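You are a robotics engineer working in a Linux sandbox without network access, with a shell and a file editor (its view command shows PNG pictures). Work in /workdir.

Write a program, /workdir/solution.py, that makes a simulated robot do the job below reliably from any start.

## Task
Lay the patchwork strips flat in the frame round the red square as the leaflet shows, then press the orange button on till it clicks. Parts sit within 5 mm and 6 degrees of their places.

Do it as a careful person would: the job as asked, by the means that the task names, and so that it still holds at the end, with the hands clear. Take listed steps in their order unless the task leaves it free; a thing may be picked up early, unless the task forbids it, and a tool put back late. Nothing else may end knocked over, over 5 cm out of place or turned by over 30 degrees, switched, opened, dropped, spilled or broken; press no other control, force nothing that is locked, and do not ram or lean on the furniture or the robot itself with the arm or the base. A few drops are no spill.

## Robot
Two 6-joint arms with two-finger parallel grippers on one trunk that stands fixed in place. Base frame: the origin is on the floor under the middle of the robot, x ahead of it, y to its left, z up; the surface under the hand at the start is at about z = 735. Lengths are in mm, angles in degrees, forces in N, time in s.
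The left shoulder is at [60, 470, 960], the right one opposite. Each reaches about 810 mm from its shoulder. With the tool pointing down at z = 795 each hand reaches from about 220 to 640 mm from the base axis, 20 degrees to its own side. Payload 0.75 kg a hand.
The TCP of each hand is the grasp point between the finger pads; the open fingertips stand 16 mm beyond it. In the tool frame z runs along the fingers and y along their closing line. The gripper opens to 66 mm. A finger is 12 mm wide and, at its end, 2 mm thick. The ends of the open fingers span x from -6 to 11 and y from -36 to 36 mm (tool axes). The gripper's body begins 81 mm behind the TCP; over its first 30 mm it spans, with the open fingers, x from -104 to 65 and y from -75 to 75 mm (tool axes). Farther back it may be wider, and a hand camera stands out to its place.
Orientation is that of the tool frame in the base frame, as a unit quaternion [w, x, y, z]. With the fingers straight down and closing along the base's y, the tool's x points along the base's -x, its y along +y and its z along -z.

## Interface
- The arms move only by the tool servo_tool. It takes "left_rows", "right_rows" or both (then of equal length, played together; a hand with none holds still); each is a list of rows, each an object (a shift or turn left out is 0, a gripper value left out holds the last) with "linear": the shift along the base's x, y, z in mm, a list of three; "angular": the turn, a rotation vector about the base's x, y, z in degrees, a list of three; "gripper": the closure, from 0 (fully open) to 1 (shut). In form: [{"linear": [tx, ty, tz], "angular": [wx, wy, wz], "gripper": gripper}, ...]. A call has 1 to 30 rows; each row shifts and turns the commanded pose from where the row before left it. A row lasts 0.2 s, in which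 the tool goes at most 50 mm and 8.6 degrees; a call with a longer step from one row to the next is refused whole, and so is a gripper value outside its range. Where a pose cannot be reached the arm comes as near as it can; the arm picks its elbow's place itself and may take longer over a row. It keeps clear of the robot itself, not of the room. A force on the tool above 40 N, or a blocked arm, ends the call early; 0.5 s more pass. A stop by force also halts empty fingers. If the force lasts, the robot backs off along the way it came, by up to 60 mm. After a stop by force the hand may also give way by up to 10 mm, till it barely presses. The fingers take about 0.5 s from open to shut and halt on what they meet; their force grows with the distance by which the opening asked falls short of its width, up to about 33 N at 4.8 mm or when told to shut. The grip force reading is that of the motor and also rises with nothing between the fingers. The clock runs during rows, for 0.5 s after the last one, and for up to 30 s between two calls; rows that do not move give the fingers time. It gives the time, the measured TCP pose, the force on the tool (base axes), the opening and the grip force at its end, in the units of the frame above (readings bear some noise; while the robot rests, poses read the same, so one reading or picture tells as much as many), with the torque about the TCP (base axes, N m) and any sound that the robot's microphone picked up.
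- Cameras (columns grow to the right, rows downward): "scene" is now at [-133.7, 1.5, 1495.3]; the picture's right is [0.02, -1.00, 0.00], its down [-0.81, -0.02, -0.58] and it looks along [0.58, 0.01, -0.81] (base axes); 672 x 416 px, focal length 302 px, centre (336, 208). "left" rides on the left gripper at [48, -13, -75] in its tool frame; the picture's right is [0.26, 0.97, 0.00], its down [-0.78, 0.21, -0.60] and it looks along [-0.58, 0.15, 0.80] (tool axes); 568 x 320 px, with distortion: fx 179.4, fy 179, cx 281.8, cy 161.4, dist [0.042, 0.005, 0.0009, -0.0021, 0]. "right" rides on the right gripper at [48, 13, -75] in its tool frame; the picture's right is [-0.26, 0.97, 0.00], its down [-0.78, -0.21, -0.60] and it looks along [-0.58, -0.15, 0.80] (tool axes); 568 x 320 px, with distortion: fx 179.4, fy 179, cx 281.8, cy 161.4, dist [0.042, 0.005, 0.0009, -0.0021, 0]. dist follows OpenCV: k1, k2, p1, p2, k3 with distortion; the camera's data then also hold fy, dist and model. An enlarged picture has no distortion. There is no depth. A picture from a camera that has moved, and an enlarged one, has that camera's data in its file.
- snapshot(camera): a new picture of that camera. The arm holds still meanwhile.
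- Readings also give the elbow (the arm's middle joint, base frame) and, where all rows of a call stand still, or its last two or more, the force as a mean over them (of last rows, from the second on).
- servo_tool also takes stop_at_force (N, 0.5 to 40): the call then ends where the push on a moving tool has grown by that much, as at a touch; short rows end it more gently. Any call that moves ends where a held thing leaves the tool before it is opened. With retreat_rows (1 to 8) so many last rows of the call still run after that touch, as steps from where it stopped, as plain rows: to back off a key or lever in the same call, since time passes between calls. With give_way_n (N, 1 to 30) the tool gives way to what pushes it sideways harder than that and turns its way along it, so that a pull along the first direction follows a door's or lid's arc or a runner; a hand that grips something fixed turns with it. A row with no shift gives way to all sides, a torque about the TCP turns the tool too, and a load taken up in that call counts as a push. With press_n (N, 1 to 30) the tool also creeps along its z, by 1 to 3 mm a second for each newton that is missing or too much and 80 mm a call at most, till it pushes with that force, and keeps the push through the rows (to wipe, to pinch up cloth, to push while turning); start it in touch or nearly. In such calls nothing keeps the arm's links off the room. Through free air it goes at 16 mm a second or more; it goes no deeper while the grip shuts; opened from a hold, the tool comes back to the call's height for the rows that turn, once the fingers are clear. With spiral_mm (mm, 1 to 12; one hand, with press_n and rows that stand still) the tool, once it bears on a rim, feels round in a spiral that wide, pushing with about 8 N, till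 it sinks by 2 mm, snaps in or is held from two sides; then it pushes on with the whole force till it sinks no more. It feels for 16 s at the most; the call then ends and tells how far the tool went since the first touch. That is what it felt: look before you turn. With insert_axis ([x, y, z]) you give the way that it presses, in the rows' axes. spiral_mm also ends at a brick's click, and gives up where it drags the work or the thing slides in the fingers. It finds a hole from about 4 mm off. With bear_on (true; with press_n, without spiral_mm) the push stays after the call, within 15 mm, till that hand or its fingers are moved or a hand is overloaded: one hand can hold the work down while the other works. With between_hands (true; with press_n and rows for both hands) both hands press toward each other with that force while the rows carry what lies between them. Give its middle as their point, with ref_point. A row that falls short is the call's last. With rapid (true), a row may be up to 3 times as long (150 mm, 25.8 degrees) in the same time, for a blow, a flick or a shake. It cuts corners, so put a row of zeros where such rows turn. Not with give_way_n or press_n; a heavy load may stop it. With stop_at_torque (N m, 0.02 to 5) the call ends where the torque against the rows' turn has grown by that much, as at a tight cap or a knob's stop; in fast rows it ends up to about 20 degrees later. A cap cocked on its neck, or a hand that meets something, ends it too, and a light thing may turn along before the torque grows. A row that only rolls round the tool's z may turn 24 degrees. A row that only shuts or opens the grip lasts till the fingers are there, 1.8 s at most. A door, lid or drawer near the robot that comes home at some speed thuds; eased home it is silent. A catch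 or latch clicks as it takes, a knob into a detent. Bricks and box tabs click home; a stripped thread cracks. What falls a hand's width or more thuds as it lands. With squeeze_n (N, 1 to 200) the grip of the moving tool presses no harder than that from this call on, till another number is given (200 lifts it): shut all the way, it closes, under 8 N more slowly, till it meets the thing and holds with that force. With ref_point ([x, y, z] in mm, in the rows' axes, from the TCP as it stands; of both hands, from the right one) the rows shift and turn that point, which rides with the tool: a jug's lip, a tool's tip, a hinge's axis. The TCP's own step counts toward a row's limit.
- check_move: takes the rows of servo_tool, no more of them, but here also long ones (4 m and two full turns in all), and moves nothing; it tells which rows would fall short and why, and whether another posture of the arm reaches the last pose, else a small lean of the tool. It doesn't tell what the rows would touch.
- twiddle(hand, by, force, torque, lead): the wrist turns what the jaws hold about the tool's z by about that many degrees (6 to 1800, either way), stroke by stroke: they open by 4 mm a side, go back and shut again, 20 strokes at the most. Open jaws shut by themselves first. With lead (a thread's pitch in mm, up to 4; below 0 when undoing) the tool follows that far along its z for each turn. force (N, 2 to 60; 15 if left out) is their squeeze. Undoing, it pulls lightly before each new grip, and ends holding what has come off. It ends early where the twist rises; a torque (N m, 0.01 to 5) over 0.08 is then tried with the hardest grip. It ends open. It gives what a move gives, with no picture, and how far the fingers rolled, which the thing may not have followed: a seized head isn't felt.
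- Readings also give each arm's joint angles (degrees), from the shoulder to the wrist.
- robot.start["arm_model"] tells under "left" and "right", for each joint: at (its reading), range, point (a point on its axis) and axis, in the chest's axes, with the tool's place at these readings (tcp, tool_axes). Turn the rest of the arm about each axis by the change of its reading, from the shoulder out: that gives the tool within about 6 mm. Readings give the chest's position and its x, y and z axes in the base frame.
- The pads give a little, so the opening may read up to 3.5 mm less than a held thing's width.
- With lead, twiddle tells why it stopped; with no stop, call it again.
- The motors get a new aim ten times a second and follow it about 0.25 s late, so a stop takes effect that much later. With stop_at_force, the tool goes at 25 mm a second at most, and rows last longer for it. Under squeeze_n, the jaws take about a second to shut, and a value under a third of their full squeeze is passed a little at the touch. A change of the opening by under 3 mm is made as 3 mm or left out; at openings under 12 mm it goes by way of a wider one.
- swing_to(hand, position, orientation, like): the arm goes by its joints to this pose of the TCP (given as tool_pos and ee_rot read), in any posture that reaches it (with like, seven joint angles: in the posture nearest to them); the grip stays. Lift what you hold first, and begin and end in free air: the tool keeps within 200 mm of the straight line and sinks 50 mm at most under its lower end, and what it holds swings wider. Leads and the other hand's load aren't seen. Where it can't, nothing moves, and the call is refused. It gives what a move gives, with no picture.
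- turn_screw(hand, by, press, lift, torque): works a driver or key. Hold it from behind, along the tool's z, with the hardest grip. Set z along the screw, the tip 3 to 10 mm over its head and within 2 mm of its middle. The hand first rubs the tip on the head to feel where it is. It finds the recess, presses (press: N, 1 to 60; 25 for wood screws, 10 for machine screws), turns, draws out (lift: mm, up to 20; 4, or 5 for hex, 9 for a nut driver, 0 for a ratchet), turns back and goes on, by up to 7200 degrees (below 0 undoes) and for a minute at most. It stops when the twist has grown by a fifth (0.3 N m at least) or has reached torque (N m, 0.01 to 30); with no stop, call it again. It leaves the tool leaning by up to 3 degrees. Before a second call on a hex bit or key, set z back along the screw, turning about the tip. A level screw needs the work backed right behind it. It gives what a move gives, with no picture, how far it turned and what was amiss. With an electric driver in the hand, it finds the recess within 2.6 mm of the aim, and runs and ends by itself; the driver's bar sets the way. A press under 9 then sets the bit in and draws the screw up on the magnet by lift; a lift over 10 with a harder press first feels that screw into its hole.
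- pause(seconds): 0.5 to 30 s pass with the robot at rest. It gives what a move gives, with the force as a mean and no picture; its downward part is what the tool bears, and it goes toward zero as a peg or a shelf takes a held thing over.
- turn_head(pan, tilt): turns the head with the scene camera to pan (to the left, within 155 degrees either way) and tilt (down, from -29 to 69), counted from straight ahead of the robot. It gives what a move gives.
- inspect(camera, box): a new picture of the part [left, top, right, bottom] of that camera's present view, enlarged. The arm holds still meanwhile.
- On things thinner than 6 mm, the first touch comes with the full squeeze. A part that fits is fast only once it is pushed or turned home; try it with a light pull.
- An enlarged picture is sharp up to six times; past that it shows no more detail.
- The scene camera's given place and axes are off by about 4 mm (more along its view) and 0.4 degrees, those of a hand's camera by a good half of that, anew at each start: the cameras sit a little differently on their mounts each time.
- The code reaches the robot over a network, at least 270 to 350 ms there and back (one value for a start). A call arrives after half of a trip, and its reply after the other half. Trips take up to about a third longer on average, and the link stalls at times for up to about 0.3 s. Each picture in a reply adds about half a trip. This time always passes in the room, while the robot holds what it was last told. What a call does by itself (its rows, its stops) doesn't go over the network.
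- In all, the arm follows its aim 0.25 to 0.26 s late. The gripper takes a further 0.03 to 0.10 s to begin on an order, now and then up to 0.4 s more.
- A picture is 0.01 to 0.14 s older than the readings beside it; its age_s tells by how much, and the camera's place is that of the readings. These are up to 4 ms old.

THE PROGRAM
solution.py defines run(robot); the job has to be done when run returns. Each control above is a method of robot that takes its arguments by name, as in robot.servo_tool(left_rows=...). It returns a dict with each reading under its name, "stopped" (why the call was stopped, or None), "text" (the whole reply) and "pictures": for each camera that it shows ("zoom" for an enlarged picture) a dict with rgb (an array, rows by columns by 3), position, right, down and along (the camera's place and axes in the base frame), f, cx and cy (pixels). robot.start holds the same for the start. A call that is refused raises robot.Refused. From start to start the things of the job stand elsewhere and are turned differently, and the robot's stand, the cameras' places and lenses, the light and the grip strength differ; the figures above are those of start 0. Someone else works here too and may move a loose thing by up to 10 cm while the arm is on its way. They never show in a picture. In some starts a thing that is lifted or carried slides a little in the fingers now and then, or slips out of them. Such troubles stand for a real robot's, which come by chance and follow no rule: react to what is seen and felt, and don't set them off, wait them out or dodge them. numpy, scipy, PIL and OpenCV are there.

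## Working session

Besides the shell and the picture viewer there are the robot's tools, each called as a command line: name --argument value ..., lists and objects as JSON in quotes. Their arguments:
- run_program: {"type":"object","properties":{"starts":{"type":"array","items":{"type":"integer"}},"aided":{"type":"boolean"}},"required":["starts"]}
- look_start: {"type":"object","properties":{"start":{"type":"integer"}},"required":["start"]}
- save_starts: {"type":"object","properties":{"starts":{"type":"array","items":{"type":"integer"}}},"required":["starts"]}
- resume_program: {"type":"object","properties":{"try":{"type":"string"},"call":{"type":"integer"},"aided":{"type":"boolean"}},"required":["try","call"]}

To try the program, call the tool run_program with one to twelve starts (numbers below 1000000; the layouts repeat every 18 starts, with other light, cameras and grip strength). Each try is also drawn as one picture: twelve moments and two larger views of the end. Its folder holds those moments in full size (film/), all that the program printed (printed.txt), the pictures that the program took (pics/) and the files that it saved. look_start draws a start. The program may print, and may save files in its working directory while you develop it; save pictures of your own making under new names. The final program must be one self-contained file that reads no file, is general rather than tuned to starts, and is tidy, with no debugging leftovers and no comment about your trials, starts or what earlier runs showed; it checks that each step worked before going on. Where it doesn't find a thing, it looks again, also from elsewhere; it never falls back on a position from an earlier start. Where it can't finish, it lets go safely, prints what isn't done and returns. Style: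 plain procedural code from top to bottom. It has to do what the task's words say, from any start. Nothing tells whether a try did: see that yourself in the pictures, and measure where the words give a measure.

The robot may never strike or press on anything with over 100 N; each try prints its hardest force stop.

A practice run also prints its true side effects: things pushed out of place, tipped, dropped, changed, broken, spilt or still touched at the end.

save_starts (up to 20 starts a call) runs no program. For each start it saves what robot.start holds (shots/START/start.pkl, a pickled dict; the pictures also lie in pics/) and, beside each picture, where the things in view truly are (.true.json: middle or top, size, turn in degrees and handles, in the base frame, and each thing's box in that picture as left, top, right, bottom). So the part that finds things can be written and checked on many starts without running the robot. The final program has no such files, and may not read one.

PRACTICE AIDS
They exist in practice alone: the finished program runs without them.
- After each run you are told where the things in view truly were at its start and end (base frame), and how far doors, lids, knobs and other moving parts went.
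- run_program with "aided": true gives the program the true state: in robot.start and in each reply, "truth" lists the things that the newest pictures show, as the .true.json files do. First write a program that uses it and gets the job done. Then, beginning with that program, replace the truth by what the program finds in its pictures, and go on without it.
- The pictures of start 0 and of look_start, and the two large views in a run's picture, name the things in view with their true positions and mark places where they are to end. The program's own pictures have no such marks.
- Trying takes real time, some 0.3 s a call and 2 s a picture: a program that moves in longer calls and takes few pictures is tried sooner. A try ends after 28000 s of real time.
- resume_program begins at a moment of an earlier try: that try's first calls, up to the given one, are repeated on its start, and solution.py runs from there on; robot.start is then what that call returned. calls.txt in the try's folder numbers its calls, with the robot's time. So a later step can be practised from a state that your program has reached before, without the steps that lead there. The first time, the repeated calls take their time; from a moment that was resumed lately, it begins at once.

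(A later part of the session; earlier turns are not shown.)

```bash
cd /workdir && cat src/a_geometry.py src/e_look.py
```

```text
import cv2
import numpy as np
from scipy import ndimage
from scipy.optimize import linprog
from scipy.spatial import ConvexHull
from scipy.spatial.transform import Rotation

# ---------------------------------------------------------------- the kit

TABLE_Z = 735.0
MAT_Z = 741.0
MAT = np.array([360.0, 880.0])
FLOOR = 7.0            # heights in the frame, from its underside
WALL = 16.0
PIN_TOP = 29.0
OUTER = 116.0          # half widths of the frame
INNER = 100.5
WIDTH = 20.0           # section of a strip
THICK = 16.0
TIP = 16.0             # from the tool point to the ends of the fingers

# The gripper's rail, bracket, motor and camera, as corners in the tool's axes.
GRIPPER_BOXES = [([-22, -75, -112], [22, 75, -81]), ([-104, -24, -135], [-22, 24, -78]),
                 ([-28, -25, -225], [28, 25, -112]), ([22, -30, -112], [66, 30, -68])]

RINGS = [
    [("yellow", 40), ("pink", 60), ("teal", 60), ("blue", 80)],
    [("cream", 80), ("yellow", 100), ("green", 100), ("purple", 120)],
    [("pink", 120), ("white", 140), ("blue", 140), ("teal", 160)],
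    [("yellow", 160), ("cream", 180), ("purple", 180), ("green", 200)],
]

# Log ratios of red and of blue to green, against the grey of the mat.
TINTS = {"red": (0.94, -0.06), "orange": (0.65, -0.7), "yellow": (0.14, -0.52), "pink": (0.27, 0.05),
         "teal": (-0.49, 0.02), "blue": (-0.15, 0.39), "cream": (0.1, -0.18), "green": (-0.3, -0.37),
         "purple": (0.28, 0.39), "white": (0.0, 0.0), "brown": (0.3, -0.23), "grey": (0.0, 0.0)}


class Setback(Exception):
    """A step did not go as planned; the arms withdraw and the table is looked over again."""


# ---------------------------------------------------------------- geometry

X, Y, Z = np.eye(3)


def unit(v):
    return v / (np.linalg.norm(v, axis=-1, keepdims=True) + 1e-12)


def bell(value, width):
    return np.exp(-0.5 * (value / width) ** 2)


def ramp(value, low, high):
    return np.clip((value - low) / (high - low), 0, 1)


def shift(x=0.0, y=0.0, z=0.0):
    T = np.eye(4)
    T[:3, 3] = x, y, z
    return T


def turn(x=0.0, y=0.0, z=0.0):
    """The pose turned by a rotation vector in degrees."""
    T = np.eye(4)
    T[:3, :3] = cv2.Rodrigues(np.radians([x, y, z]))[0]
    return T


def inverse(T):
    return np.linalg.inv(T)


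def apply(T, points):
    return np.asarray(points, float) @ T[:3, :3].T + T[:3, 3]


def moved(T, twist):
    """The pose shifted by twist[:3] and turned about its own origin by twist[3:], in base axes."""
    out = turn(*twist[3:]) @ T
    out[..., :3, 3] = T[..., :3, 3] + twist[:3]
    return out


def twist_between(A, B):
    spin = Rotation.from_matrix(B[:3, :3] @ A[:3, :3].T).as_rotvec(degrees=True)
    return np.r_[B[:3, 3] - A[:3, 3], spin]


def yaw_of(T):
    return np.degrees(np.arctan2(T[1, 0], T[0, 0]))


def corners(low, high):
    return np.array([[x, y, z] for x in (low[0], high[0]) for y in (low[1], high[1])
                     for z in (low[2], high[2])], float)


def convex(points, radius=0.0, shortest=7.0, piece=14.0):
    """A convex solid rounded by radius: its faces, and its edges cut into short pieces."""
    points = np.asarray(points, float)
    hull = ConvexHull(points)
    edges = []
    for i, neighbours in enumerate(hull.neighbors):
        for k, j in enumerate(neighbours):
            first, second = hull.equations[i, :3], hull.equations[j, :3]
            a, b = points[np.delete(hull.simplices[i], k)]
            length = np.linalg.norm(b - a)
            if j > i and first @ second < 0.9999 and length >= shortest:
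                count = int(np.ceil(length / piece))
                step = (b - a) / count
                edges += [[a + step * (m + 0.5), step / 2, first, second] for m in range(count)]
    planes = np.unique(hull.equations.round(6), axis=0) - [0, 0, 0, radius]
    return {"points": points, "planes": planes, "radius": radius,
            "edges": np.array(edges).reshape(-1, 4, 3)}


def block(size, radius=0.0, centre=(0, 0, 0), **cut):
    half = np.array(size) / 2 - radius
    return convex(corners(-half, half) + centre, radius, **cut)


def frame_solids():
    profile = [(OUTER, 0), (OUTER, WALL - 3), (OUTER - 3, WALL), (INNER + 1.5, WALL),
               (INNER, WALL - 1.5), (INNER, FLOOR)]
    wall = [[r, side * r, z] for r, z in profile for side in (-1, 1)]
    solids = [convex(apply(turn(z=90 * k), wall), shortest=50) for k in range(4)]
    return solids + [block([6, 6, PIN_TOP - FLOOR + 2], 2.95, [0, 0, (PIN_TOP + FLOOR - 2) / 2])]


def button_solids():
    angles = np.radians(np.arange(0, 360, 22.5))
    rings = [(9.55, -4.0), (9.55, 1.3), (4.5, 4.0)]
    return [convex([[r * np.cos(a), r * np.sin(a), z] for r, z in rings for a in angles], 3.0, shortest=1.5)]


def finger_points(opening, shares):
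    """Corners of cuts through both fingers, at shares of the way from their ends to where they bend."""
    end = corners([-2.1, 0, TIP], [7.75, 2.1, TIP])[::2]
    bend = corners([-15, 3.5, -20], [14, 20.5, -20])[::2]
    finger = np.concatenate([end + share * (bend - end) for share in shares]) + [0, opening / 2, 0]
    return np.array([finger, finger * [1, -1, 1]])


def fingertip_solids(opening):
    blades = [convex(points, piece=4) for points in finger_points(opening, [0, 1])]
    return [dict(blade, edges=blade["edges"][blade["edges"][:, 0, 2] > -5]) for blade in blades]


def finger_solids(opening, margin):
    knuckle = np.r_[corners([-23, 5, -50], [24, 25, -42]), corners([-18, 6, -81], [16, 25, -80])]
    knuckles = [np.r_[bend, (knuckle + [0, opening / 2, 0]) * [1, side, 1]]
                for bend, side in zip(finger_points(opening, [1]), (1, -1))]
    return [convex(points, margin) for points in [*finger_points(opening, [0, 1]), *knuckles]]


def gripper_points(opening):
    """Points of the fingers and the gripper's body that would touch something first."""
    boxes = [corners(*box) for box in GRIPPER_BOXES]
    middles = [(box[1::2] + box[[3, 7, 1, 5]]) / 2 for box in boxes]
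    return np.concatenate([*finger_points(opening, [0, 0.14, 0.28, 0.45, 0.7, 1]), *boxes, *middles])


def hidden(eye, points, bodies, slack=1.0):
    """Which points lie behind some body, seen from eye."""
    out = np.zeros(len(points), bool)
    reach = 1 - slack / np.linalg.norm(points - eye, axis=1)
    for body in bodies:
        local = inverse(body["pose"])
        start, rays = apply(local, eye), (points - eye) @ local[:3, :3].T
        for solid in body["solids"]:
            normals = solid["planes"][:, :3]
            rate = rays @ normals.T
            cross = -(normals @ start + solid["planes"][:, 3]) / np.where(abs(rate) < 1e-9, 1e-9, rate)
            enter = np.where(rate < 0, cross, 0).max(1)
            leave = np.where(rate >= 0, cross, 9).min(1)
            out |= (enter < leave) & (enter < reach)
    return out


def make_bodies():
    """All things on the table, the pieces in the leaflet's order, each with its place in the frame."""
    def body(name, colour, solids, **more):
        return name, dict(name=name, colour=colour, solids=solids, pose=None, sure=False, laid=False,
                          tries=0, rests=[], hands=[], misses=[], **more)

    level = FLOOR + THICK / 2
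    board = apply(turn(y=30), corners([-3, -212, 0], [20, 212, 300]))
    bodies = [body("mat", "grey", [block([*MAT, 6], 0, [0, 0, -3], piece=30)]),
              body("leaflet", "grey", [convex(board)]),
              body("frame", "brown", frame_solids()),
              body("red square", "red", [block([39.6, 39.6, THICK], 1.5, piece=8)], cloth=True,
                   size=np.array([40, 40, THICK]), turns=4, place=shift(z=level), ring=0)]
    for ring, strips in enumerate(RINGS, 1):
        for side, (colour, length) in enumerate(strips):
            # A strip's x runs along it and its y points away from the red square.
            place = turn(z=-90 * (side + 1)) @ shift(-10 if side in (1, 2) else 0, 10 + WIDTH * ring, level)
            solid = block([length - 0.4, WIDTH - 0.4, THICK], 1.5, piece=9)
            bodies.append(body(f"{colour} {length} mm strip", colour, [solid], cloth=True,
                               size=np.array([length, WIDTH, THICK]), turns=2, place=place, ring=ring))
    bodies.append(body("orange button", "orange", button_solids(), size=np.array([25.0, 25.0, 14.0]),
                       clicked=False, turns=12, place=shift(z=FLOOR + THICK + 7), ring=5))
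    return {name: dict(body, number=number) for number, (name, body) in enumerate(bodies)}


def pieces(bodies):
    return [body for body in bodies.values() if "size" in body]


def located(bodies, but=None):
    return [body for body in bodies.values() if body["pose"] is not None and body is not but]


def clearance(points, bodies):
    """For each point, about how far it is from the nearest of the bodies."""
    least = np.full(np.shape(points)[:-1], 999.0)
    for body in bodies:
        local = apply(inverse(body["pose"]), points)
        for solid in body["solids"]:
            least = np.minimum(least, (local @ solid["planes"][:, :3].T + solid["planes"][:, 3]).max(-1))
    return least


def beyond(body, half, points):
    """How far points lie outside a rectangle round the body's middle, seen from above."""
    return (abs(apply(inverse(body["pose"]), points)[..., :2]) - half).max(-1)


# ---------------------------------------------------------------- keeping track of the table and the hands


def arm_cover(arm):
    """The gripper and forearm, as a body that hides things from the scene camera."""
    tool, q = true_pose(arm), joint_angles(arm, arm["read"])
    forearm = apply(inverse(turn(z=q[3]) @ turn(y=q[4]) @ turn(z=q[5]) @ shift(z=HAND)),
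                    corners([-30, -35, -FOREARM], [30, 35, 20]))
    solids = [convex(points, 3.0, shortest=999) for points in [forearm, *(corners(*box) for box in GRIPPER_BOXES)]]
    return [{"name": "arm", "pose": tool, "solids": solids},
            {"name": "fingers", "pose": tool, "solids": finger_solids(arm["opening"], 1.5)}]


def zoom(job, point, factor):
    """An enlarged picture of the scene round a point."""
    scene = job["scene"]
    size = np.array(scene["rgb"].shape[1::-1])
    half = size / 2 / factor
    middle = np.clip(project(scene, point), half, size - half)
    reply = job["robot"].inspect(camera="scene", box=np.r_[middle - half, middle + half].astype(int).tolist())
    covers = [cover for arm in job["arms"] for cover in arm_cover(arm)]
    return dict(as_view(reply["pictures"]["zoom"]), pose=scene["pose"], grey=scene["grey"], covers=covers)


def hand_view(job, arm):
    """A picture of the hand's camera, placed where the hand is thought to be."""
    view = as_view(job["robot"].snapshot(camera=arm["name"])["pictures"][arm["name"]])
    arm["read"] = view["pose"] @ inverse(arm["given camera"])
    tool = true_pose(arm)
    if arm["held"]:
        arm["held"]["pose"] = tool @ arm["grip"]
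    view.update(pose=tool @ arm["camera"], covers=arm_cover(arm)[1:])
    grey = mat_grey(view, job["bodies"])
    arm["grey"] = view["grey"] = arm["grey"] if grey is None else grey
    return view


def fingertips(arm, pose):
    return {"name": "fingers", "colour": "grey", "pose": pose, "solids": fingertip_solids(arm["opening"])}


def place_of(bodies, piece):
    return bodies["frame"]["pose"] @ piece["place"]


def in_frame(bodies, piece):
    return piece["pose"] is not None and beyond(bodies["frame"], OUTER, piece["pose"][:3, 3]) < 0


def move_frame(job, pose):
    """Notes a new pose of the frame, and takes along what lies in it."""
    bodies = job["bodies"]
    change = pose @ inverse(bodies["frame"]["pose"])
    for piece in pieces(bodies):
        if in_frame(bodies, piece) and all(arm["held"] is not piece for arm in job["arms"]):
            piece["pose"] = change @ piece["pose"]
    bodies["frame"]["pose"] = pose


def track_frame(job, view, least):
    """Follows a small shift of the frame, and returns the share of its edges that agree."""
    bodies = job["bodies"]
    fit = fit_body([view], bodies["frame"], located(bodies), flat_spread(6, 1.5))
    note("    frame", twist_between(bodies["frame"]["pose"], fit["pose"])[[0, 1, 5]], fit["support"])  # dev
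    unmoved = np.linalg.norm(twist_between(bodies["frame"]["pose"], fit["pose"])) < 2.5
    if fit["support"] < least * (0.78 if unmoved else 1):
        raise Setback("the frame is not where it was")
    move_frame(job, fit["pose"])
    return fit["support"]


def rigour(job):
    """A factor on how well pictures must agree: when setback follows setback, it is the view that is poor."""
    return 0.9 ** max(job["setbacks"] - 1, 0)


def take_look(job, arm):
    """Pictures from the hand's camera and of the hand from the scene camera."""
    frame = job["bodies"]["frame"]
    near = hand_view(job, arm)
    tool = true_pose(arm)
    at_frame = beyond(frame, OUTER, tool[:3, 3]) < 15
    far = zoom(job, frame["pose"][:3, 3] + 20 * Z if at_frame else tool[:3, 3] - 25 * Z, 4.8)
    if at_frame:
        track_frame(job, far, 0.78 * rigour(job) * frame["usual support"])
    return {"near": near, "far": far, "read": arm["read"], "fingers": fingertips(arm, tool)}


def locate_hand(job, arm, doubt, piece=None, look=None):
    """Finds out where the hand truly is, and with it a piece that it holds or is near."""
    bodies, look = job["bodies"], look or take_look(job, arm)
    near, far, tool = look["near"], look["far"], look["fingers"]["pose"]
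    origin = tool[:3, 3]
    hand, still = doubt * np.diag([2, 2, 2, 0.7, 0.7, 0.7]), np.zeros((6, 6))
    guesses = [(tool, still, 0)] if not piece else ways_to_sit(arm) if arm["held"] else ways_to_lie(bodies, piece)
    marks = [(near, body, np.c_[-hand, still]) for body in located(bodies, but=piece) if body["sure"]]
    marks.append((dict(far, covers=far["covers"][::2]), look["fingers"], np.c_[hand, still]))
    if piece and not arm["held"] and near_place(bodies, piece, -1):
        # The arm hides much of the frame, so what lies there is taken from the last picture without it.
        far = job["close"]
    dev_case(job, arm, piece, doubt, look, far, guesses)  # dev
    fits = []
    for pose, spread, favour in guesses:
        own = np.c_[hand if arm["held"] else still, recentred(spread, pose, origin)]
        links = [(near, dict(piece, pose=pose), own - np.c_[hand, still]),
                 (far, dict(piece, pose=pose), own)] if piece else []
        unknowns, trusts = fit_edges(marks + links, located(bodies), origin)
        if arm["held"] and not len(trusts[-1]):
            # One picture alone is weak evidence of a slide.
            favour *= 1.8
        fits.append({"tool": moved(tool, hand @ unknowns[:6]), "pose": about(origin, own @ unknowns) @ pose,
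                     "marks": support(trusts[:len(marks)]), "support": support(trusts[-2:]), "favour": favour})
        fits[-1].update(trusts=trusts, guess=len(fits) - 1)  # dev
    best = max(fits, key=lambda fit: fit["support"] + 0.5 * fit["marks"] + fit["favour"])
    dev_look(job, arm, piece, look, far, fits, best, len(marks))  # dev
    if piece and best["support"] < 0.3:
        piece["stale"] = True
        piece["misses"].append(piece["pose"][:3, 3])
        raise Setback(f"the {piece['name']} is not where it should be")
    if best["marks"] < 0.6 * rigour(job) * arm["usual support"]:
        raise Setback("the table does not look as it did")
    arm["sightings"].append((look["read"], twist_between(look["read"], best["tool"])))
    return dict(best, views=[moved_view(near, best["tool"] @ inverse(tool)), far])


def calibrate(job, arm):
    """Learns how the camera sits on the hand by the outline of the fingers, then where the hand truly is."""
    links = []
    for x, y, height, opening in ((0, 400, 200, 66), (-60, 300, 140, 45), (-40, 200, 110, 30)):
        above = job["bodies"]["mat"]["pose"] @ shift(x, y * arm["side"], height)
        travel(job, arm, above @ turn(z=-50 * arm["side"]) @ DOWN, opening)
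        view = dict(hand_view(job, arm), pose=arm["camera"], covers=[])
        links.append((view, fingertips(arm, np.eye(4)), -2.5 * np.eye(6, 3)))
    unknowns, trusts = fit_edges(links, [], 0 * X)
    note("mount", 2.5 * unknowns, support(trusts))  # dev
    arm["camera"] = shift(*2.5 * unknowns) @ arm["camera"]
    for doubt in (3.5, 2.0, 3.5, 2.0):
        agreement = locate_hand(job, arm, doubt)["marks"]
        if agreement > 0.45 and doubt < 3:
            arm["usual support"] = agreement
            return
    arm["sightings"].clear()
    raise Setback(f"the {arm['name']} hand's camera does not show the table as expected")


def roll_of(pose):
    return np.degrees(np.arctan2(pose[2, 1], pose[2, 2]))


def resting(piece):
    """The piece's pose without its roll about its own length."""
    return piece["pose"] @ turn(x=-roll_of(piece["pose"]))


def flat_pose(bodies, piece, pose):
    x, y, _ = pose[:3, 3]
    return shift(x, y, ground_height(bodies, piece, pose[:3, 3]) + piece["size"][2] / 2) @ turn(z=yaw_of(pose))


def rise_of(bodies, piece):
    """How far the piece's corners are, at most, from where they would be if it lay flat."""
    flat = flat_pose(bodies, piece, piece["pose"])
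    return abs(corners_of(piece, piece["pose"]) - corners_of(piece, flat))[:, 2].max()


def rolled(flat, angle):
    """A strip's pose once it has rolled from lying flat onto an edge or onto its side."""
    height = abs(turn(x=angle)[2, 1:3]) @ [WIDTH, THICK]
    return flat @ shift(z=(height - THICK) / 2) @ turn(x=angle)


def ways_to_lie(bodies, piece):
    """How a piece may lie, as (pose, spread, favour): aslant, flat or on its side; by its place also propped up."""
    pose, length = piece["pose"], piece["size"][0]
    flat, is_strip = flat_pose(bodies, piece, pose), piece["turns"] == 2
    firm = own_spread(flat, [2, 2, 0.6], [2, 0, 0.5 + 100 / length])
    loose = own_spread(resting(piece), [3, 3, 3.5], [10, min(8, 400 / length), 1 + 150 / length])
    ways = [(pose, loose, 0)] + [(pose @ turn(x=90), loose, -0.02)] * (is_strip and not piece["sure"])
    at_place = near_place(bodies, piece, -1)
    if not at_place and not lies_level(bodies, piece, flat):
        return ways + [(leaning_pose(bodies, piece, pose), 0.5 * loose, 0.1)]
    ways += [(flat, firm, 0.17)] + [(rolled(flat, 90), firm, 0.04)] * is_strip
    if is_strip and at_place:
        at_wall = piece["ring"] == len(RINGS)
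        lift = WALL - FLOOR - 1.5 if at_wall else THICK
        ways += [(flat @ shift(z=lift / 2) @ turn(y=end * np.degrees(lift / length)), firm, 0.12) for end in (-1, 1)]
        aside = shift(*3 * place_of(bodies, piece)[:3, 1]) @ flat
        ways += [(rolled(aside, angle), firm, 0.02) for angle in (-50, 50) if not at_wall]
    return ways


def look_at_lying(job, arm, piece, doubt, look):
    """Finds out from two sides how a piece lies; one that does not seem to lie flat is fitted once more."""
    bodies = job["bodies"]
    for _ in range(2):
        fit = locate_hand(job, arm, doubt, piece, look)
        piece["pose"] = fit["pose"] @ turn(x=180 * (abs(roll_of(fit["pose"])) > 135))
        piece["sure"] = rise_of(bodies, piece) < 3
        if piece["sure"]:
            piece["pose"] = flat_pose(bodies, piece, piece["pose"])
            break
    snug = near_place(bodies, piece) and misfit(bodies, piece).max() < min(3.3 + 0.3 * piece["tries"], 4.8)
    piece["laid"] = piece["sure"] and snug and fit["support"] > 0.45
    return fit


def ways_to_sit(arm):
    """How the held piece may sit in the fingers: about as it was taken, or after a slide."""
    tool, pose = true_pose(arm), arm["held"]["pose"]
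    pads = tool @ shift(3, 0, TIP - 3)
    spreads = own_spread(tool, [1.2, 0.6, 0.8], [1, 1, 0.8]), own_spread(tool, [6, 0.6, 2.5], [1, 6, 0.8])
    return [(pose, recentred(spread, pads, pose[:3, 3]), favour) for spread, favour in zip(spreads, (0.14, 0))]


def look_at_held(job, arm, doubt):
    """Finds out where the hand is and how the piece sits in its fingers."""
    fit = locate_hand(job, arm, doubt, arm["held"])
    arm["held"]["pose"], arm["grip"] = fit["pose"], inverse(fit["tool"]) @ fit["pose"]


def table_views(job):
    return [zoom(job, apply(job["bodies"]["mat"]["pose"], [0, y, 0]), 2.6) for y in (305, -305)]


def first_look(job):
    """Finds the mat and the leaflet, and learns the scene camera's true place and colour cast."""
    robot, bodies = job["robot"], job["bodies"]
    robot.turn_head(pan=0, tilt=50)
    scene = job["scene"] = as_view(robot.snapshot(camera="scene")["pictures"]["scene"])
    views = [zoom(job, np.array([440, y, MAT_Z]), 2.2) for y in (300, -300)]
    plan = plan_view(views)
    grey = np.median(plan["tints"][plan["seen"]], 0)[:2]
    correction, agreement = find_mat([dict(view, grey=grey) for view in views], plan, bodies)
    note("mat", twist_between(scene["pose"], correction @ scene["pose"]), agreement)  # dev
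    if agreement < 0.3:
        raise Setback("the mat is not to be seen")
    scene["pose"] = correction @ scene["pose"]
    scene["grey"] = np.mean([mat_grey(view, bodies) for view in views], 0)
    bodies["leaflet"]["pose"] = find_leaflet(plan, bodies)


def has_changed(plan, before, piece):
    """Whether the spot where a piece lay looks different now."""
    spot = (beyond(piece, piece["size"][:2] / 2 + 3, plan["points"]) < 0) & plan["seen"] & before["seen"]
    change = (plan["tints"] - before["tints"])[spot] * [1, 1, 0.5]
    return not spot.any() or np.mean(np.linalg.norm(change, axis=1) > 0.09) > 0.04


def near_place(bodies, piece, upright=0.8):
    """Whether a strip lies about in its place, so that a push will right it, or the square or button is on the pin."""
    if piece["pose"] is None:
        return False
    off = inverse(place_of(bodies, piece)) @ piece["pose"]
    if piece["turns"] > 2:
        return np.linalg.norm(off[:3, 3]) < 4.5 and off[2, 2] > 0.9
    leeway = 16 + piece["size"][0] / 4 * X
    return np.linalg.norm(off[:3, 3] / leeway) < 1 and abs(off[0, 0]) > 0.97 and off[2, 2] > upright


def misfit(bodies, piece):
    """How far a piece sticks out of its place: outward, at either end, and upward."""
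    local = apply(inverse(place_of(bodies, piece)) @ piece["pose"], piece["solids"][0]["points"])
    ways = np.array([Y, X, -X, Z]).T
    return (local @ ways).max(0) - (piece["solids"][0]["points"] @ ways).max(0)


def follow_laid(bodies, views, piece):
    """Follows a shift of a piece that lies in the frame, and tells how well it shows there: 0 if not, 1 if hidden."""
    others, pose, yaw = located(bodies, but=piece), piece["pose"], 0.3 + 50 / piece["size"][0]
    spine = apply(pose, np.linspace([-0.45, 0, 0.5], [0.45, 0, 0.5], 10) * piece["size"])
    if hidden(views[-1]["pose"][:3, 3], spine, others).mean() > 0.45:
        return 1.0
    fit, shifts = fit_body(views, piece, others, flat_spread(1.3, yaw)), []
    if piece["turns"] == 2 and any(lies_level(bodies, piece, pose @ shift(x)) for x in (-7, 7)):
        shifts.append((own_spread(pose, [6, 1.5, 0], [0, 0, yaw]), 0.02))
    if piece["ring"] < 5 and fit["support"] < 0.65:
        shifts.append((own_spread(pose, [10, 7, 0] if piece["ring"] else [1, 1, 0], [0, 0, 5 * yaw]), 0.15))
    for spread, margin in shifts:
        other = fit_body(views, piece, others, spread)
        if other["support"] > fit["support"] + margin and (margin > 0.1 or lies_level(bodies, piece, other["pose"])):
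            fit = other
            if margin > 0.1: note("  wide", piece["name"], fit["support"], twist_between(pose, fit["pose"]), dev_err(piece, fit["pose"]))  # dev
    seen = fit["support"] > 0.33 and tint_error(views, piece, fit["pose"], others) < 1.2
    if len(views) == 1 and (fit["support"] < 0.5 or not seen): note("  weak", piece["name"], fit["support"], seen)  # dev
    if seen:
        piece["pose"] = fit["pose"]
    return fit["support"] * seen


def check_laid(views, plan, bodies, piece):
    """Makes sure that a piece still lies by its place, for its neighbours' edges can pass for its own."""
    agreement = follow_laid(bodies, views[:1], piece)
    if agreement == 0:
        piece["pose"] = None
    elif agreement < 0.8 and piece["turns"] == 2:
        rival = find_piece(views, plan, bodies, piece, located(bodies, but=piece))
        gain = rival["support"] - agreement
        if gain > 0.3 or gain > 0.1 and (rival["sure"] or np.linalg.norm((rival["pose"] - piece["pose"])[:3, 3]) > 32):
            note("  rival", piece["name"], agreement, gain, rival["sure"], (rival["pose"] - piece["pose"])[:3, 3], dev_err(piece, rival["pose"]))  # dev
            piece.update(pose=rival["pose"], sure=rival["sure"], laid=piece["laid"] and rival["sure"])


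def look_round(job):
    """Brings the poses of the frame and of all pieces up to date; those not found have none."""
    bodies, frame = job["bodies"], job["bodies"]["frame"]
    views = table_views(job)
    plan = plan_view(views)
    pose = find_frame(views, plan, bodies)
    frame.update(sure=True, pose=pose if frame["pose"] is None else frame["pose"])
    move_frame(job, pose @ turn(z=90 * round((yaw_of(frame["pose"]) - yaw_of(pose)) / 90)))
    close = job["close"] = zoom(job, pose[:3, 3], 5.2)
    frame["usual support"] = track_frame(job, close, 0.4)
    for piece in pieces(bodies):
        if piece["laid"] and piece["pose"] is None:
            piece.update(pose=place_of(bodies, piece), sure=True)
        stale = piece.pop("stale", None)
        if piece["pose"] is not None and not near_place(bodies, piece):
            if has_changed(plan, job["plan"], piece) if stale is None else stale:
                piece["pose"] = None
    job["plan"] = plan
    search(views, plan, bodies)
    for piece in pieces(bodies)[::-1]:
        if near_place(bodies, piece):
            check_laid([close, *views], plan, bodies, piece)
    search(views, plan, bodies)
    dev_round(job, close)  # dev


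def search_for(views, plan, bodies, wanted):
    """Looks for the wanted pieces one after the other, and returns the merits of what is found."""
    merits = []
    for piece in wanted:
        piece["pose"] = None
    for piece in wanted:
        fits = [find_piece(views, plan, bodies, piece, located(bodies))]
        if piece["tries"] and not fits[0]["sure"]:
            # What has been in a hand may have come to lie on other pieces.
            alike = [body for body in located(bodies) if "size" not in body or body["colour"] == piece["colour"]]
            fits.append(find_piece(views, plan, bodies, piece, alike))
        fit = max(fits, key=lambda fit: fit["merit"])
        piece.update(pose=fit["pose"], sure=fit["sure"], laid=piece["laid"] and (fit["sure"] or fit["pose"] is None))
        merits.append(fit["merit"])
        if fit["pose"] is not None and (piece["tries"] or not fit["sure"] or BOT.n > 12): note("  found", piece["name"], fit["pose"][:3, 3], fit["sure"], fit["support"], np.array(fit["all"]), dev_err(piece, fit["pose"]))  # dev
    return merits


def search(views, plan, bodies):
    """Looks for the pieces whose poses are not known: the long ones first, and the pale ones last."""
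    missing = sorted((piece for piece in pieces(bodies) if piece["pose"] is None),
                     key=lambda piece: (piece["colour"] in ("white", "cream"), -piece["size"][0]))
    found = [dict(piece, merit=merit) for merit, piece in zip(search_for(views, plan, bodies, missing), missing)]
    for colour in TINTS:
        alike = [piece for piece in found[::-1] if piece["colour"] == colour]
        merits = [piece["merit"] for piece in alike]
        # A long strip that is hard to see may have been given the spot of a shorter one of its colour.
        if len(alike) > 1 and min(merits) < 0.9:
            if sum(search_for(views, plan, bodies, [bodies[piece["name"]] for piece in alike])) < sum(merits):
                for piece in alike:
                    bodies[piece["name"]].update(piece)


def search_from_above(job, piece):
    """Flies the hands' cameras over the table for a piece that the scene camera does not show."""
    bodies = job["bodies"]
    for arm in job["arms"]:
        for x, y in ((-80, 420), (40, 300), (-80, 120)):
            above = bodies["mat"]["pose"] @ shift(x, y * arm["side"], 200)
            travel(job, arm, above @ turn(y=-10) @ DOWN, WIDEST)
            views = locate_hand(job, arm, 2.5)["views"][:1]
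            search(views, plan_view(views), bodies)
            if piece["pose"] is not None:
                return
        travel(job, arm, parking_pose(arm))
    raise Setback(f"the {piece['name']} is nowhere to be seen")
```

```bash
cd /workdir && cat src/f_plan.py src/d_motion.py; cat build.py; cat ed.py
```

```text
# ---------------------------------------------------------------- choosing grips and resting spots

HIGH_GRIP = 7.0        # a strip is laid held this far down its sides, so the fingers stay above its neighbours
DEEP_GRIP = 11.5
REGRIP = 3.0           # what it costs to set a piece down on the way, against awkward grips
TIPPED = 40.0          # a strip let go at this roll falls flat
WORK_X = 410.0         # how far ahead both hands reach all of the frame
OVERHANG = 16.0        # by which the frame may stand out over the mat's edge, its feet still on the mat


def grips_on(piece):
    """Ways to hold a piece: tool poses in its axes, whether they are fit for laying it, and their costs."""
    length, _, thick = piece["size"]
    strip = piece["turns"] == 2
    grips = []
    for depth in (HIGH_GRIP, DEEP_GRIP) if strip else (min(DEEP_GRIP, thick - 3.5),):
        room = min(length / 2 - 12, 36 if depth == HIGH_GRIP else 72) * strip
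        for lean in range(-35, 50, 7):
            pose = turn(y=-lean) @ DOWN
            pads = apply(pose, [3, 0, TIP - 3])[0]
            lowest = apply(pose, finger_points(0, [0]))[..., 2].min()
            for along in np.unique(np.clip(np.arange(-72, 73, 12), -room, room)):
                cost = 0.5 * (lean / 25) ** 2 + 0.5 * (along / 28) ** 2 + lean / 100
                cost = 4 * cost if not strip else 0.6 * cost - 0.3 if depth == DEEP_GRIP else cost
                for yaw in np.arange(0, 360, 360 / piece["turns"]):
                    grips.append((turn(z=yaw) @ shift(along - pads, 0, thick / 2 - depth - lowest) @ pose,
                                  depth == HIGH_GRIP or not strip, cost))
    return [np.array(column) for column in zip(*grips)]


def pose_cost(arm, poses, opening=0.0, obstacles=()):
    """How awkward each of an array of tool poses is for the arm, and how tight; infinite if impossible."""
    error = np.mean([twist for _, twist in arm["sightings"]], 0)
    worst = np.maximum(*(strain(arm, shift(z=hover) @ moved(poses, -error)) for hover in (0, 35)))
    possible = worst < 1.15
    cost = np.where(possible, worst ** 2 + 3 * worst ** 6, np.inf)
    if len(obstacles) and possible.any():
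        points, bulk = points_at(poses[possible], gripper_points(opening)), gripper_points(opening)[:, 2] < -50
        fixed = [body for body in obstacles if body["name"] in ("mat", "leaflet")]
        room = np.minimum(clearance(points, obstacles), points[..., 2] - TABLE_Z) - 8 * bulk
        tight = (np.maximum(3 - room.min(-1), 0) / 2.5) ** 2
        cost[possible] += np.where(clearance(points[:, bulk], fixed).min(-1) < 8, np.inf, tight)
    return cost


def opening_for(piece):
    return piece["size"][1] + (13 if piece["sure"] and piece["turns"] == 2 else 18)


def overhang(bodies):
    return OUTER - MAT[0] / 2 - (inverse(bodies["mat"]["pose"]) @ bodies["frame"]["pose"])[0, 3]


def frame_goal(bodies):
    """Where the frame is to be drawn to for the work, as near as the mat allows."""
    frame = bodies["frame"]["pose"]
    return frame @ shift(-np.clip(frame[0, 3] - WORK_X, 0, max(OVERHANG - overhang(bodies), 0)))


def lane(start, end):
    """The space that the frame sweeps between two poses."""
    box = corners([-OUTER, -OUTER, -10], [OUTER, OUTER, 40])
    solid = convex(np.r_[apply(start, box), apply(end, box)], shortest=999)
    return {"name": "lane", "pose": np.eye(4), "solids": [solid]}


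def spots_on_work(bodies, piece):
    """Poses on top of the laid pieces and clear of the pin, where a piece can go from one hand to the other."""
    top = bodies["frame"]["pose"] @ shift(z=FLOOR + THICK + piece["size"][2] / 2)
    spots = np.array([top @ turn(z=yaw) @ shift(along, aside + piece["size"][1] / 2)
                      for yaw in range(0, 360, 30) for along in (-20, 0, 20) for aside in (15, 35)])
    laid = [other for other in located(bodies, but=piece) if other.get("laid")]
    return spots[clearance(points_at(spots, corners([-18, -8, -14], [18, 8, -13])), laid).max(1) < 1]


def free_spots(bodies, piece, keep_clear, random):
    """Poses at which the piece could lie flat with room round it, and how unwelcome each is."""
    mat, count = bodies["mat"], 30000
    local = random.uniform([-MAT[0] / 2, -MAT[1] / 2 - 100, 0], [MAT[0] / 2 + 60, MAT[1] / 2 + 100, 0], (count, 3))
    spots = as_poses(np.c_[apply(mat["pose"], local), random.uniform(0, 180, count), np.zeros((count, 2))]) @ DOWN
    half = piece["size"] / 2
    ends = points_at(spots, corners(-half, half)[::2])
    edge = beyond(mat, MAT / 2, ends)
    on_mat, on_table = edge.max(1) < -8, (edge.min(1) > 15) & (edge.max(1) < 110)
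    on_mat &= beyond(bodies["frame"], OUTER, spots[:, :3, 3]) > 0
    on_table &= beyond(mat, MAT / 2, spots[:, :3, 3]) > 25
    spots[:, 2, 3] = np.where(on_mat, MAT_Z, TABLE_Z) + half[2]
    brink = apply(inverse(mat["pose"]), ends)[..., 0].min(1) + MAT[0] / 2
    usable = (on_mat | on_table) & (brink > 8)
    spots, cost = spots[usable], (1.0 * on_table + 0.5 * ramp(brink, 50, 0))[usable]
    spine = points_at(spots, np.linspace(-1, 1, int(half[0] / 8) + 1)[:, None] * (half[0] - half[1]) * X)
    room = clearance(spine, [b for b in located(bodies, but=piece) if b is not mat] + keep_clear).min(1)
    room = np.minimum(room, clearance(spine, [bodies["leaflet"]]).min(1) - 35) - 1.3 * half[1]
    spots, cost = spots[room > 15], (cost + ramp(room, 28, 12))[room > 15]
    # Only spots near the middle are in reach of both hands, so more of those are kept.
    kept = np.argsort((30 + abs(spots[:, 1, 3])) ** 2 * random.random(len(spots)))[:300]
    extra = spots_on_work(bodies, piece) if piece["sure"] and not keep_clear else spots[:0]
    spots, cost = np.r_[spots[kept], extra], np.r_[cost[kept], np.full(len(extra), 1.2)]
    for earlier in piece["rests"]:
        cost += 6 * ramp(np.linalg.norm(spots[:, :3, 3] - earlier, axis=1), 50, 20)
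    return spots, cost


def on_side(piece):
    return piece.get("felt on side", piece["turns"] == 2 and abs(roll_of(piece["pose"])) > 50)


def quarter_roll(bodies, piece):
    """For a strip on its side, its roll by which it has tipped away from the mat's nearest edge; else 0."""
    sides = beyond(bodies["mat"], MAT / 2, apply(resting(piece), [Y, -Y]))
    return 0 if not on_side(piece) else -90 if sides[0] > sides[1] else 90


def plan_move(job, piece, frame_pose, keep_clear):
    """The first move on the best way of a piece to its place; with spaces to keep clear, a move out of them."""
    bodies, arms = job["bodies"], job["arms"]
    others, opening = located(bodies, but=piece), opening_for(piece)
    grips, fit_to_lay, grip_cost = grips_on(piece)
    flips = np.array([turn(z=yaw) for yaw in np.arange(0, 360, 360 / piece["turns"])])[:, None]
    roll = quarter_roll(bodies, piece)
    flat, random = piece["sure"] and not roll, np.random.default_rng(piece["tries"])

    # The fingers may also come down aslant: the piece rolls square to them as they shut.
    slants = np.array([0, -8, 8, -16, 16, -24, 24])
    takes = np.array([turn(x=slant) @ grips for slant in slants])
    take = np.array([pose_cost(arm, resting(piece) @ takes, opening, others) for arm in arms])
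    blocked = take - np.array([pose_cost(arm, resting(piece) @ takes).clip(0, 99) for arm in arms]) > 4
    # After tries that failed, chance has a say, so that the same one is not repeated.
    take += (slants[:, None] / 12) ** 2 + grip_cost + 0.5 * max(piece["tries"] - 2, 0) * random.random(take.shape)
    if piece["turns"] == 2:
        take[:, 1 if piece["sure"] or roll else 0:, fit_to_lay] = np.inf
        take[:, :, ~fit_to_lay] += 2 * bool(roll)
    place = frame_pose @ piece["place"]
    lay = np.array([pose_cost(arm, shift(z=5) @ place @ flips @ grips, opening, [bodies["mat"], bodies["leaflet"]])
                    for arm in arms])
    lay += np.array([1.5 * piece["hands"].count(arm["name"]) for arm in arms])[:, None, None]
    lay[:, :, ~fit_to_lay | (points_at(grips, gripper_points(0)[48:])[..., 2].min(1) < 22)] = np.inf

    options = []
    direct = take[:, 0] + lay.min(1) + 20 * blocked[:, 0] + (0 if flat and not keep_clear else np.inf)
    a, g = np.unravel_index(direct.argmin(), direct.shape)
    options.append((direct[a, g], a, g, "frame", piece["place"] @ flips[lay[a, :, g].argmin(), 0]))
    if direct.min() > REGRIP:
        spots, spot_cost = free_spots(bodies, piece, keep_clear, random)
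        there = np.array([pose_cost(arm, spots[:, None] @ grips) for arm in arms]) + grip_cost
        onward = lay.min(1)[:, None]
        for _ in range(3):
            rest = spot_cost + REGRIP + (there + onward).min((0, 2))
            down = (there - grip_cost + rest[:, None]).min(1, initial=np.inf)
            down = down.reshape(len(arms), -1, len(flips)).min(2).repeat(len(flips), 1)
            onward = np.minimum(onward, down[:, None])
        rest = np.minimum(rest, 50) + np.linalg.norm(spots[:, :3, 3] - piece["pose"][:3, 3], axis=1) / 400
        tipped = shift(z=4) @ turn(x=TIPPED * np.sign(roll)) if roll else np.eye(4)
        ends = spots[:, None] @ flips[:, 0] @ tipped
        for a, arm in enumerate(arms):
            chosen = np.argsort(take[a].min(0))[:np.isfinite(take[a].min(0)).sum()]
            tools = ends[:, :, None] @ turn(x=-roll) @ grips[chosen]
            total = take[a].min(0)[chosen] + rest[:, None, None] + np.zeros(tools.shape[:3])
            best = np.unravel_index(np.argsort(total + pose_cost(arm, tools), axis=None)[:1500], total.shape)
            totals = total[best] + pose_cost(arm, tools[best], opening, others)
            options += [(cost, a, chosen[k], "mat", inverse(bodies["mat"]["pose"]) @ ends[n, f])
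                        for cost, n, f, k in sorted(zip(totals, *best))[:1]]
    cost, a, g, base, end = min(options, key=lambda option: option[0])
    note("PLAN", piece["name"], arms[a]["name"], base, "cost", cost, "direct", direct.min(), "grip", as_numbers(grips[g])[[0, 3, 4]], "slant", slants[take[a, :, g].argmin()], "roll", roll, (bodies[base]["pose"] @ end)[:2, 3])  # dev
    if np.isinf(cost):
        raise Setback(f"the {piece['name']} is out of reach")
    slant = take[a, :, g].argmin() * (base == "mat")
    return {"arm": arms[a], "take": takes[slant, g], "roll": roll, "base": bodies[base], "end": end}

# ---------------------------------------------------------------- moving the arms

UPPER_ARM = np.hypot(60.0, 300.0)
CRANK = np.degrees(np.arctan2(60.0, 300.0))
FOREARM = 300.0
HAND = 199.8
DOWN = np.diag([-1.0, 1.0, -1.0, 1.0])
WIDEST = 66.0
TRUNK = np.array([178.0, 880.0])    # the gripper has to stay ahead of this x or above this z

# Joint angles within which the arm is at ease, and those it is not to be asked to pass.
EASY = np.array([[-150, -60, 66, -120, 30, -140], [150, 50, 150, 120, 105, 140]])
LIMITS = np.array([[-170, -95, 36, -165, 12, -165], [170, 67, 170, 165, 120, 165]])

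# A joint rests short of its aim by its sag, and by its friction against the way it came.
FRICTION = np.array([0.15, 1.25, 0.38, 0.13, 0.18, 0.16])
SAG_SPREAD = np.array([0.12, 0.3, 0.3, 0.3, 0.6, 0.2])
WANDER = np.diag([0.8, 0.8, 1.2, 0.13, 0.13, 0.13])    # mm and degrees by which the aim itself strays
SHOULDER = np.eye(6)[1]
SHOULDER_STIFFNESS = 2950.0                            # N mm per degree


def joint_angles(arm, poses):
    """Joint angles for an array of tool poses, with the elbow up; out of reach the arm is straight."""
    wrist = poses[..., :3, 3] - HAND * poses[..., :3, 2] - arm["shoulder"]
    far = np.linalg.norm(wrist, axis=-1)
    waist = np.arctan2(wrist[..., 1], wrist[..., 0])
    bend = np.arccos(np.clip((far ** 2 - UPPER_ARM ** 2 - FOREARM ** 2) / (2 * UPPER_ARM * FOREARM), -1, 1))
    lift = np.arccos(wrist[..., 2] / far) - np.arctan2(FOREARM * np.sin(bend), UPPER_ARM + FOREARM * np.cos(bend))
    side = np.stack([-np.sin(waist), np.cos(waist), 0 * waist], -1)
    along = np.cross(side, Z) * np.sin(lift + bend)[..., None] + Z * np.cos(lift + bend)[..., None]
    M = np.stack([np.cross(side, along), side, along], -2) @ poses[..., :3, :3]
    angles = [waist, lift, bend, np.arctan2(M[..., 1, 2], M[..., 0, 2]),
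              np.arccos(np.clip(M[..., 2, 2], -1, 1)), np.arctan2(M[..., 2, 1], -M[..., 2, 0])]
    return np.degrees(np.stack(angles, -1)) + [0, -CRANK, CRANK, 0, 0, 0]


def tool_pose(arm, q):
    elbow = shift(*arm["shoulder"]) @ turn(z=q[0]) @ turn(y=q[1]) @ shift(60, 0, 300) @ turn(y=q[2])
    return elbow @ shift(z=FOREARM) @ turn(z=q[3]) @ turn(y=q[4]) @ turn(z=q[5]) @ shift(z=HAND)


def take_readings(arm, reply):
    w, x, y, z = reply[arm["name"] + "_ee_rot"]
    arm["read"] = shift(*reply[arm["name"] + "_tool_pos"])
    arm["read"][:3, :3] = Rotation.from_quat([x, y, z, w]).as_matrix()
    arm["opening"] = reply[arm["name"] + "_opening"]
    arm["force"] = np.array(reply[arm["name"] + "_contact_force"])
    arm["clicks"] += any(sound in str(reply.get("heard")) for sound in ("click", "snap"))


def forget_sag(arm):
    """Starts afresh from the pose that is read, when the commanded one is not known."""
    arm["command"] = arm["read"]
    arm["doubt"][:6, :6] += (10 * WANDER) ** 2


def make_arm(robot, name, side):
    arm = {"robot": robot, "name": name, "side": side, "shoulder": np.array([60.0, 470.0 * side, 960.0]),
           "sightings": [], "grey": np.zeros(2), "held": None, "clicks": 0, "usual support": 0.0,
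           "friction": FRICTION, "doubt": np.diag(np.r_[np.zeros(6), 0.15 * FRICTION] ** 2)}
    take_readings(arm, robot.start)
    arm["given camera"] = arm["camera"] = inverse(arm["read"]) @ as_view(robot.start["pictures"][name])["pose"]
    forget_sag(arm)
    return arm


def send(arm, commands, opening=None, may_stop=False):
    """Plays commanded poses as rows; false if the arm could not follow them all."""
    rows = []
    for command in commands:
        twist = twist_between(arm["command"], command)
        parts = int(max(np.linalg.norm(twist[:3]) / 49, np.linalg.norm(twist[3:]) / 8.5)) + 1
        rows += [{"linear": (twist[:3] / parts).tolist(), "angular": (twist[3:] / parts).tolist()}] * parts
        arm["command"] = command
    if opening is not None:
        rows[0] = dict(rows[0], gripper=float(np.clip(1 - opening / WIDEST, 0, 1)))
    for first in range(0, len(rows), 30):
        reply = arm["robot"].servo_tool(**{arm["name"] + "_rows": rows[first:first + 30]})
        take_readings(arm, reply)
        if reply["stopped"] or "out of reach" in reply["text"]:
            note("SHORT", [line[50:170] for line in reply["text"].splitlines() if "reach" in line])  # dev
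            forget_sag(arm)
            if reply["stopped"] and not may_stop:
                raise Setback(reply["stopped"])
            return False
    return True


def joint_loads(arm, pose):
    """Factors on the joints' friction: that of the shoulder grows with the reach."""
    return 1 + SHOULDER * (np.linalg.norm((pose[:3, 3] - arm["shoulder"])[:2]) - 500) / 650


def learn_lag(arm, goal, way, stuck, travel):
    """Kalman update of the tool's sag and the joints' friction, from how far a move has missed its joint angles."""
    pose = tool_pose(arm, goal)
    jacobian = 100 * np.array([twist_between(pose, tool_pose(arm, goal + nudge)) for nudge in np.eye(6) / 100]).T
    # A joint that has hardly gone anywhere may lag by more than it seems to.
    drift = np.c_[jacobian * (SAG_SPREAD * min(travel / 60, 1) + 0.06 * stuck), (0.25 + min(travel / 25, 2)) * WANDER]
    noise = np.c_[jacobian * (abs(way) < 1), WANDER]
    effect, doubt = np.c_[np.eye(6), -jacobian * way * joint_loads(arm, pose)], arm["doubt"]
    doubt[:6, :6] += drift @ drift.T
    gain = doubt @ effect.T @ inverse(effect @ doubt @ effect.T + noise @ noise.T)
    doubt -= gain @ effect @ doubt
    sag, friction = np.split(gain @ twist_between(pose, arm["read"]), 2)
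    arm["friction"] = np.clip(arm["friction"] + friction, 0.6 * FRICTION, 1.5 * FRICTION)
    # Rows count from the last command, so taking it to lie lower makes the next ones allow for the sag.
    arm["command"] = moved(pose, sag)


def follow(arm, poses, opening=None, free=True):
    """Leads the read pose through poses, aiming each joint past its goal by its friction."""
    q = joint_angles(arm, np.array([arm["read"], *poses]))
    way, turned_at, aims = np.zeros(6), q[0], []
    for before, after, pose in zip(q, q[1:], poses):
        turned_at = np.where(way * (after - before) < 0, before, turned_at)
        way = np.clip(way + (after - before) / 0.08, -1, 1)
        aims.append(after + arm["friction"] * way * joint_loads(arm, pose))
    if send(arm, [tool_pose(arm, aim) for aim in aims + 3 * aims[-1:] + [q[-1]]], opening) and free:
        gone = way * (joint_angles(arm, arm["read"]) - turned_at)
        learn_lag(arm, q[-1], way, gone < 0.1, np.linalg.norm(q[-1] - q[0]))


def line(start, end, step):
    twist = twist_between(start, end)
    count = int(max(np.linalg.norm(twist[:3]) / step, np.linalg.norm(twist[3:]) / 6, 1)) + 1
    return [moved(start, twist * (k + 1) / count) for k in range(count)]


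def error_near(arm, pose):
    """The twist from the read to the true tool pose, by the sightings of the hand in like postures."""
    if not arm["sightings"]:
        return np.zeros(6)
    twists = np.array([twist for _, twist in arm["sightings"]])
    apart = np.array([np.linalg.norm(twist_between(seen, pose) * [1, 1, 1, 3, 3, 1]) for seen, _ in arm["sightings"]])
    return twists[-1] if apart[-1] < 60 else np.average(twists, 0, (50 + apart) ** -4.0)


def true_pose(arm):
    return moved(arm["read"], error_near(arm, arm["read"]))


def strain(arm, poses):
    """How near an array of poses takes the joints to their limits or the gripper to the trunk: 0 at ease, 1 there."""
    joints = (joint_angles(arm, poses)[..., None, :] - EASY) / (LIMITS - EASY)
    worst = np.maximum(joints.max((-1, -2)), 0)
    near = poses[..., 0, 3] < TRUNK[0] + 170
    room = (points_at(poses[near], gripper_points(0)[48:80])[..., ::2] - TRUNK).max(-1).min(-1)
    worst[near] = np.maximum(worst[near], 1 - room / 15)
    return worst


def go_straight(arm, goal, step=8.0, within=99.0, opening=None, free=True):
    """Moves the tool along a line, and corrects a few times till it is within so many millimetres."""
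    target = moved(goal, -error_near(arm, arm["read"]))
    if strain(arm, target[None])[0] > 1.6:
        raise Setback("out of reach")
    for _ in range(7):
        height = arm["read"][2, 3]
        follow(arm, line(arm["read"], target, step), opening, free)
        miss = twist_between(target, arm["read"])
        note("      miss", miss, arm["force"][2])  # dev
        if np.linalg.norm(miss) < within:
            return
        if free and miss[2] > 2.5 and height - arm["read"][2, 3] < 0.4 and arm["force"][2] > 7:
            send(arm, [shift(z=8 + 2 * miss[2]) @ arm["command"]] * 3)
            forget_sag(arm)
            raise Setback("the hand has come down on something")
        within *= 1.15
    if np.linalg.norm(miss) > 8:
        raise Setback("the hand does not get where it should")


def line_up(arm, goal):
    """Hovers just above the goal, at a point from which the shoulder alone will bring the tool down to it."""
    target = moved(goal, -error_near(arm, arm["read"]))
    above = tool_pose(arm, joint_angles(arm, target) - 0.65 * SHOULDER)
    slope = (target - above)[:3, 3]
    for within in np.linspace(0.5, 1.4, 12):
        follow(arm, line(arm["read"], above, 3))
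        miss = (arm["read"] - target)[:3, 3]
        note("      line", miss - slope * miss[2] / slope[2], miss[2])  # dev
        if np.linalg.norm(miss - slope * miss[2] / slope[2]) < within:
            return


def bear_down(arm, force):
    """Lowers the tool and leans on it, gradually, with up to so many newtons, then eases off.

    Most of the arm's give is in its shoulder; with only that joint aimed too low, the tool does not skid.
    """
    q = joint_angles(arm, arm["read"])
    give = SHOULDER * np.linalg.norm((arm["read"][:3, 3] - arm["shoulder"])[:2]) / SHOULDER_STIFFNESS
    send(arm, [tool_pose(arm, q + min(push, force) * give) for push in np.arange(4, force + 5, 1.5)], may_stop=True)
    send(arm, [arm["read"]], may_stop=True)


def set_fingers(arm, opening):
    send(arm, [arm["command"]] * 3, opening)


def as_numbers(pose):
    """Place, yaw, pitch and roll of a tool pose, counted from pointing down."""
    return np.r_[pose[:3, 3], Rotation.from_matrix((pose @ DOWN)[:3, :3]).as_euler("ZYX", degrees=True)]


def as_poses(numbers):
    poses = np.tile(np.eye(4), (len(numbers), 1, 1))
    poses[:, :3, :3] = Rotation.from_euler("ZYX", numbers[:, 3:], degrees=True).as_matrix()
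    poses[:, :3, 3] = numbers[:, :3]
    return poses @ DOWN


def points_at(poses, points):
    """The points as each of an array of poses carries them."""
    return points @ poses[..., :3, :3].swapaxes(-1, -2) + poses[..., None, :3, 3]


def routes(start, end, stops):
    """Ways from start to end: turning either way round, on the move or at one of the stops."""
    for laps in (-1, 0, 1):
        last = end + [0, 0, 0, 360 * laps, 0, 0]
        if abs(last[3] - start[3]) < 345:
            yield [start, last]
            for stop in [start[:2], end[:2], *stops]:
                for shares in ((0.5, 0.5), (0.1, 0.9)):
                    yield [start, *(np.r_[stop, (start + share * (last - start))[2:]] for share in shares), last]


def travel(job, arm, goal, opening=None):
    """Goes from one pose above the table to another by the shortest way that the arm can follow."""
    mat, points = job["bodies"]["mat"], gripper_points(arm["opening"])
    load = np.zeros((1, 3))
    if arm["held"]:
        points, load = np.r_[points, corners_of(arm["held"], arm["grip"])], arm["grip"][None, :3, 3]
    errors = error_near(arm, arm["read"]), error_near(arm, goal)
    stops = [[x, y * arm["side"]] for x in (340, 410, 480, 550) for y in (120, 220, 320)]
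    ways = []
    for route in routes(as_numbers(true_pose(arm)), as_numbers(goal), stops):
        counts = [int(max(np.linalg.norm((b - a)[:3]) / 32, np.linalg.norm((b - a)[3:]) / 7.5)) + 1
                  for a, b in zip(route, route[1:])]
        poses = as_poses(np.concatenate([np.linspace(a, b, n + 1)[1:] for a, b, n in zip(route, route[1:], counts)]))
        reads = moved(poses, -np.mean(errors, 0))
        faults = (ramp(strain(arm, reads), 1.0, 1.6).sum() + (abs(np.diff(joint_angles(arm, reads), axis=0)) > 30).sum()
                  + ramp(clearance(points_at(poses, points), [job["bodies"]["leaflet"]]).min(1), 10, -10).sum())
        brink = ramp(apply(inverse(mat["pose"]), points_at(poses, load))[..., 0] + MAT[0] / 2, 40, 0).sum()
        ways.append((len(poses) + 100 * faults + 3 * brink * bool(arm["held"]), faults, poses))
    _, faults, poses = min(ways, key=lambda way: way[0])
    note("    travel", len(poses), faults)  # dev
    if faults > 3 and goal[2, 3] < MAT_Z + 200:
        raise Setback("no way there")
    follow(arm, [moved(pose, -error) for pose, error in zip(poses, np.linspace(*errors, len(poses) + 1)[1:])], opening)


def parking_pose(arm):
    return shift(220, 490 * arm["side"], 1070) @ DOWN
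import sys,glob,re
files=sorted(glob.glob('src/[a-z]_*.py'))
s='\n'.join(open(f).read() for f in files)
if 'final' in sys.argv: s=''.join(l for l in s.splitlines(True) if not l.rstrip().endswith('# dev'))
else:
    for a in sys.argv[1:]: s+='\n'+open(a).read()
    s+=open('devhead.py').read()+open('devtail.py').read()
open('solution.py','w').write(s); compile(s,'solution.py','exec'); print(len(s.splitlines()),'lines')
def sub(f,old,new):
    s=open(f).read(); assert s.count(old)==1,(f,s.count(old),old); open(f,'w').write(s.replace(old,new))
def func(f,name,new):
    import re
    s=open(f).read(); m=re.search(r'^def %s\(.*?(?=^\S|\Z)'%name,s[0:].replace('\ndef %s('%name,'\ndef %s('%name),re.S|re.M) if 0 else None
    i=s.index('def %s('%name); m=re.search(r'\n\n\n(?=\S)|\n\n(?=# ---)',s[i:]); j=i+m.start() if m else len(s.rstrip('\n'))
    new=new.strip('\n')
    open(f,'w').write(s[:i]+new+s[j:] if new else s[:i].rstrip('\n')+s[j:])
```

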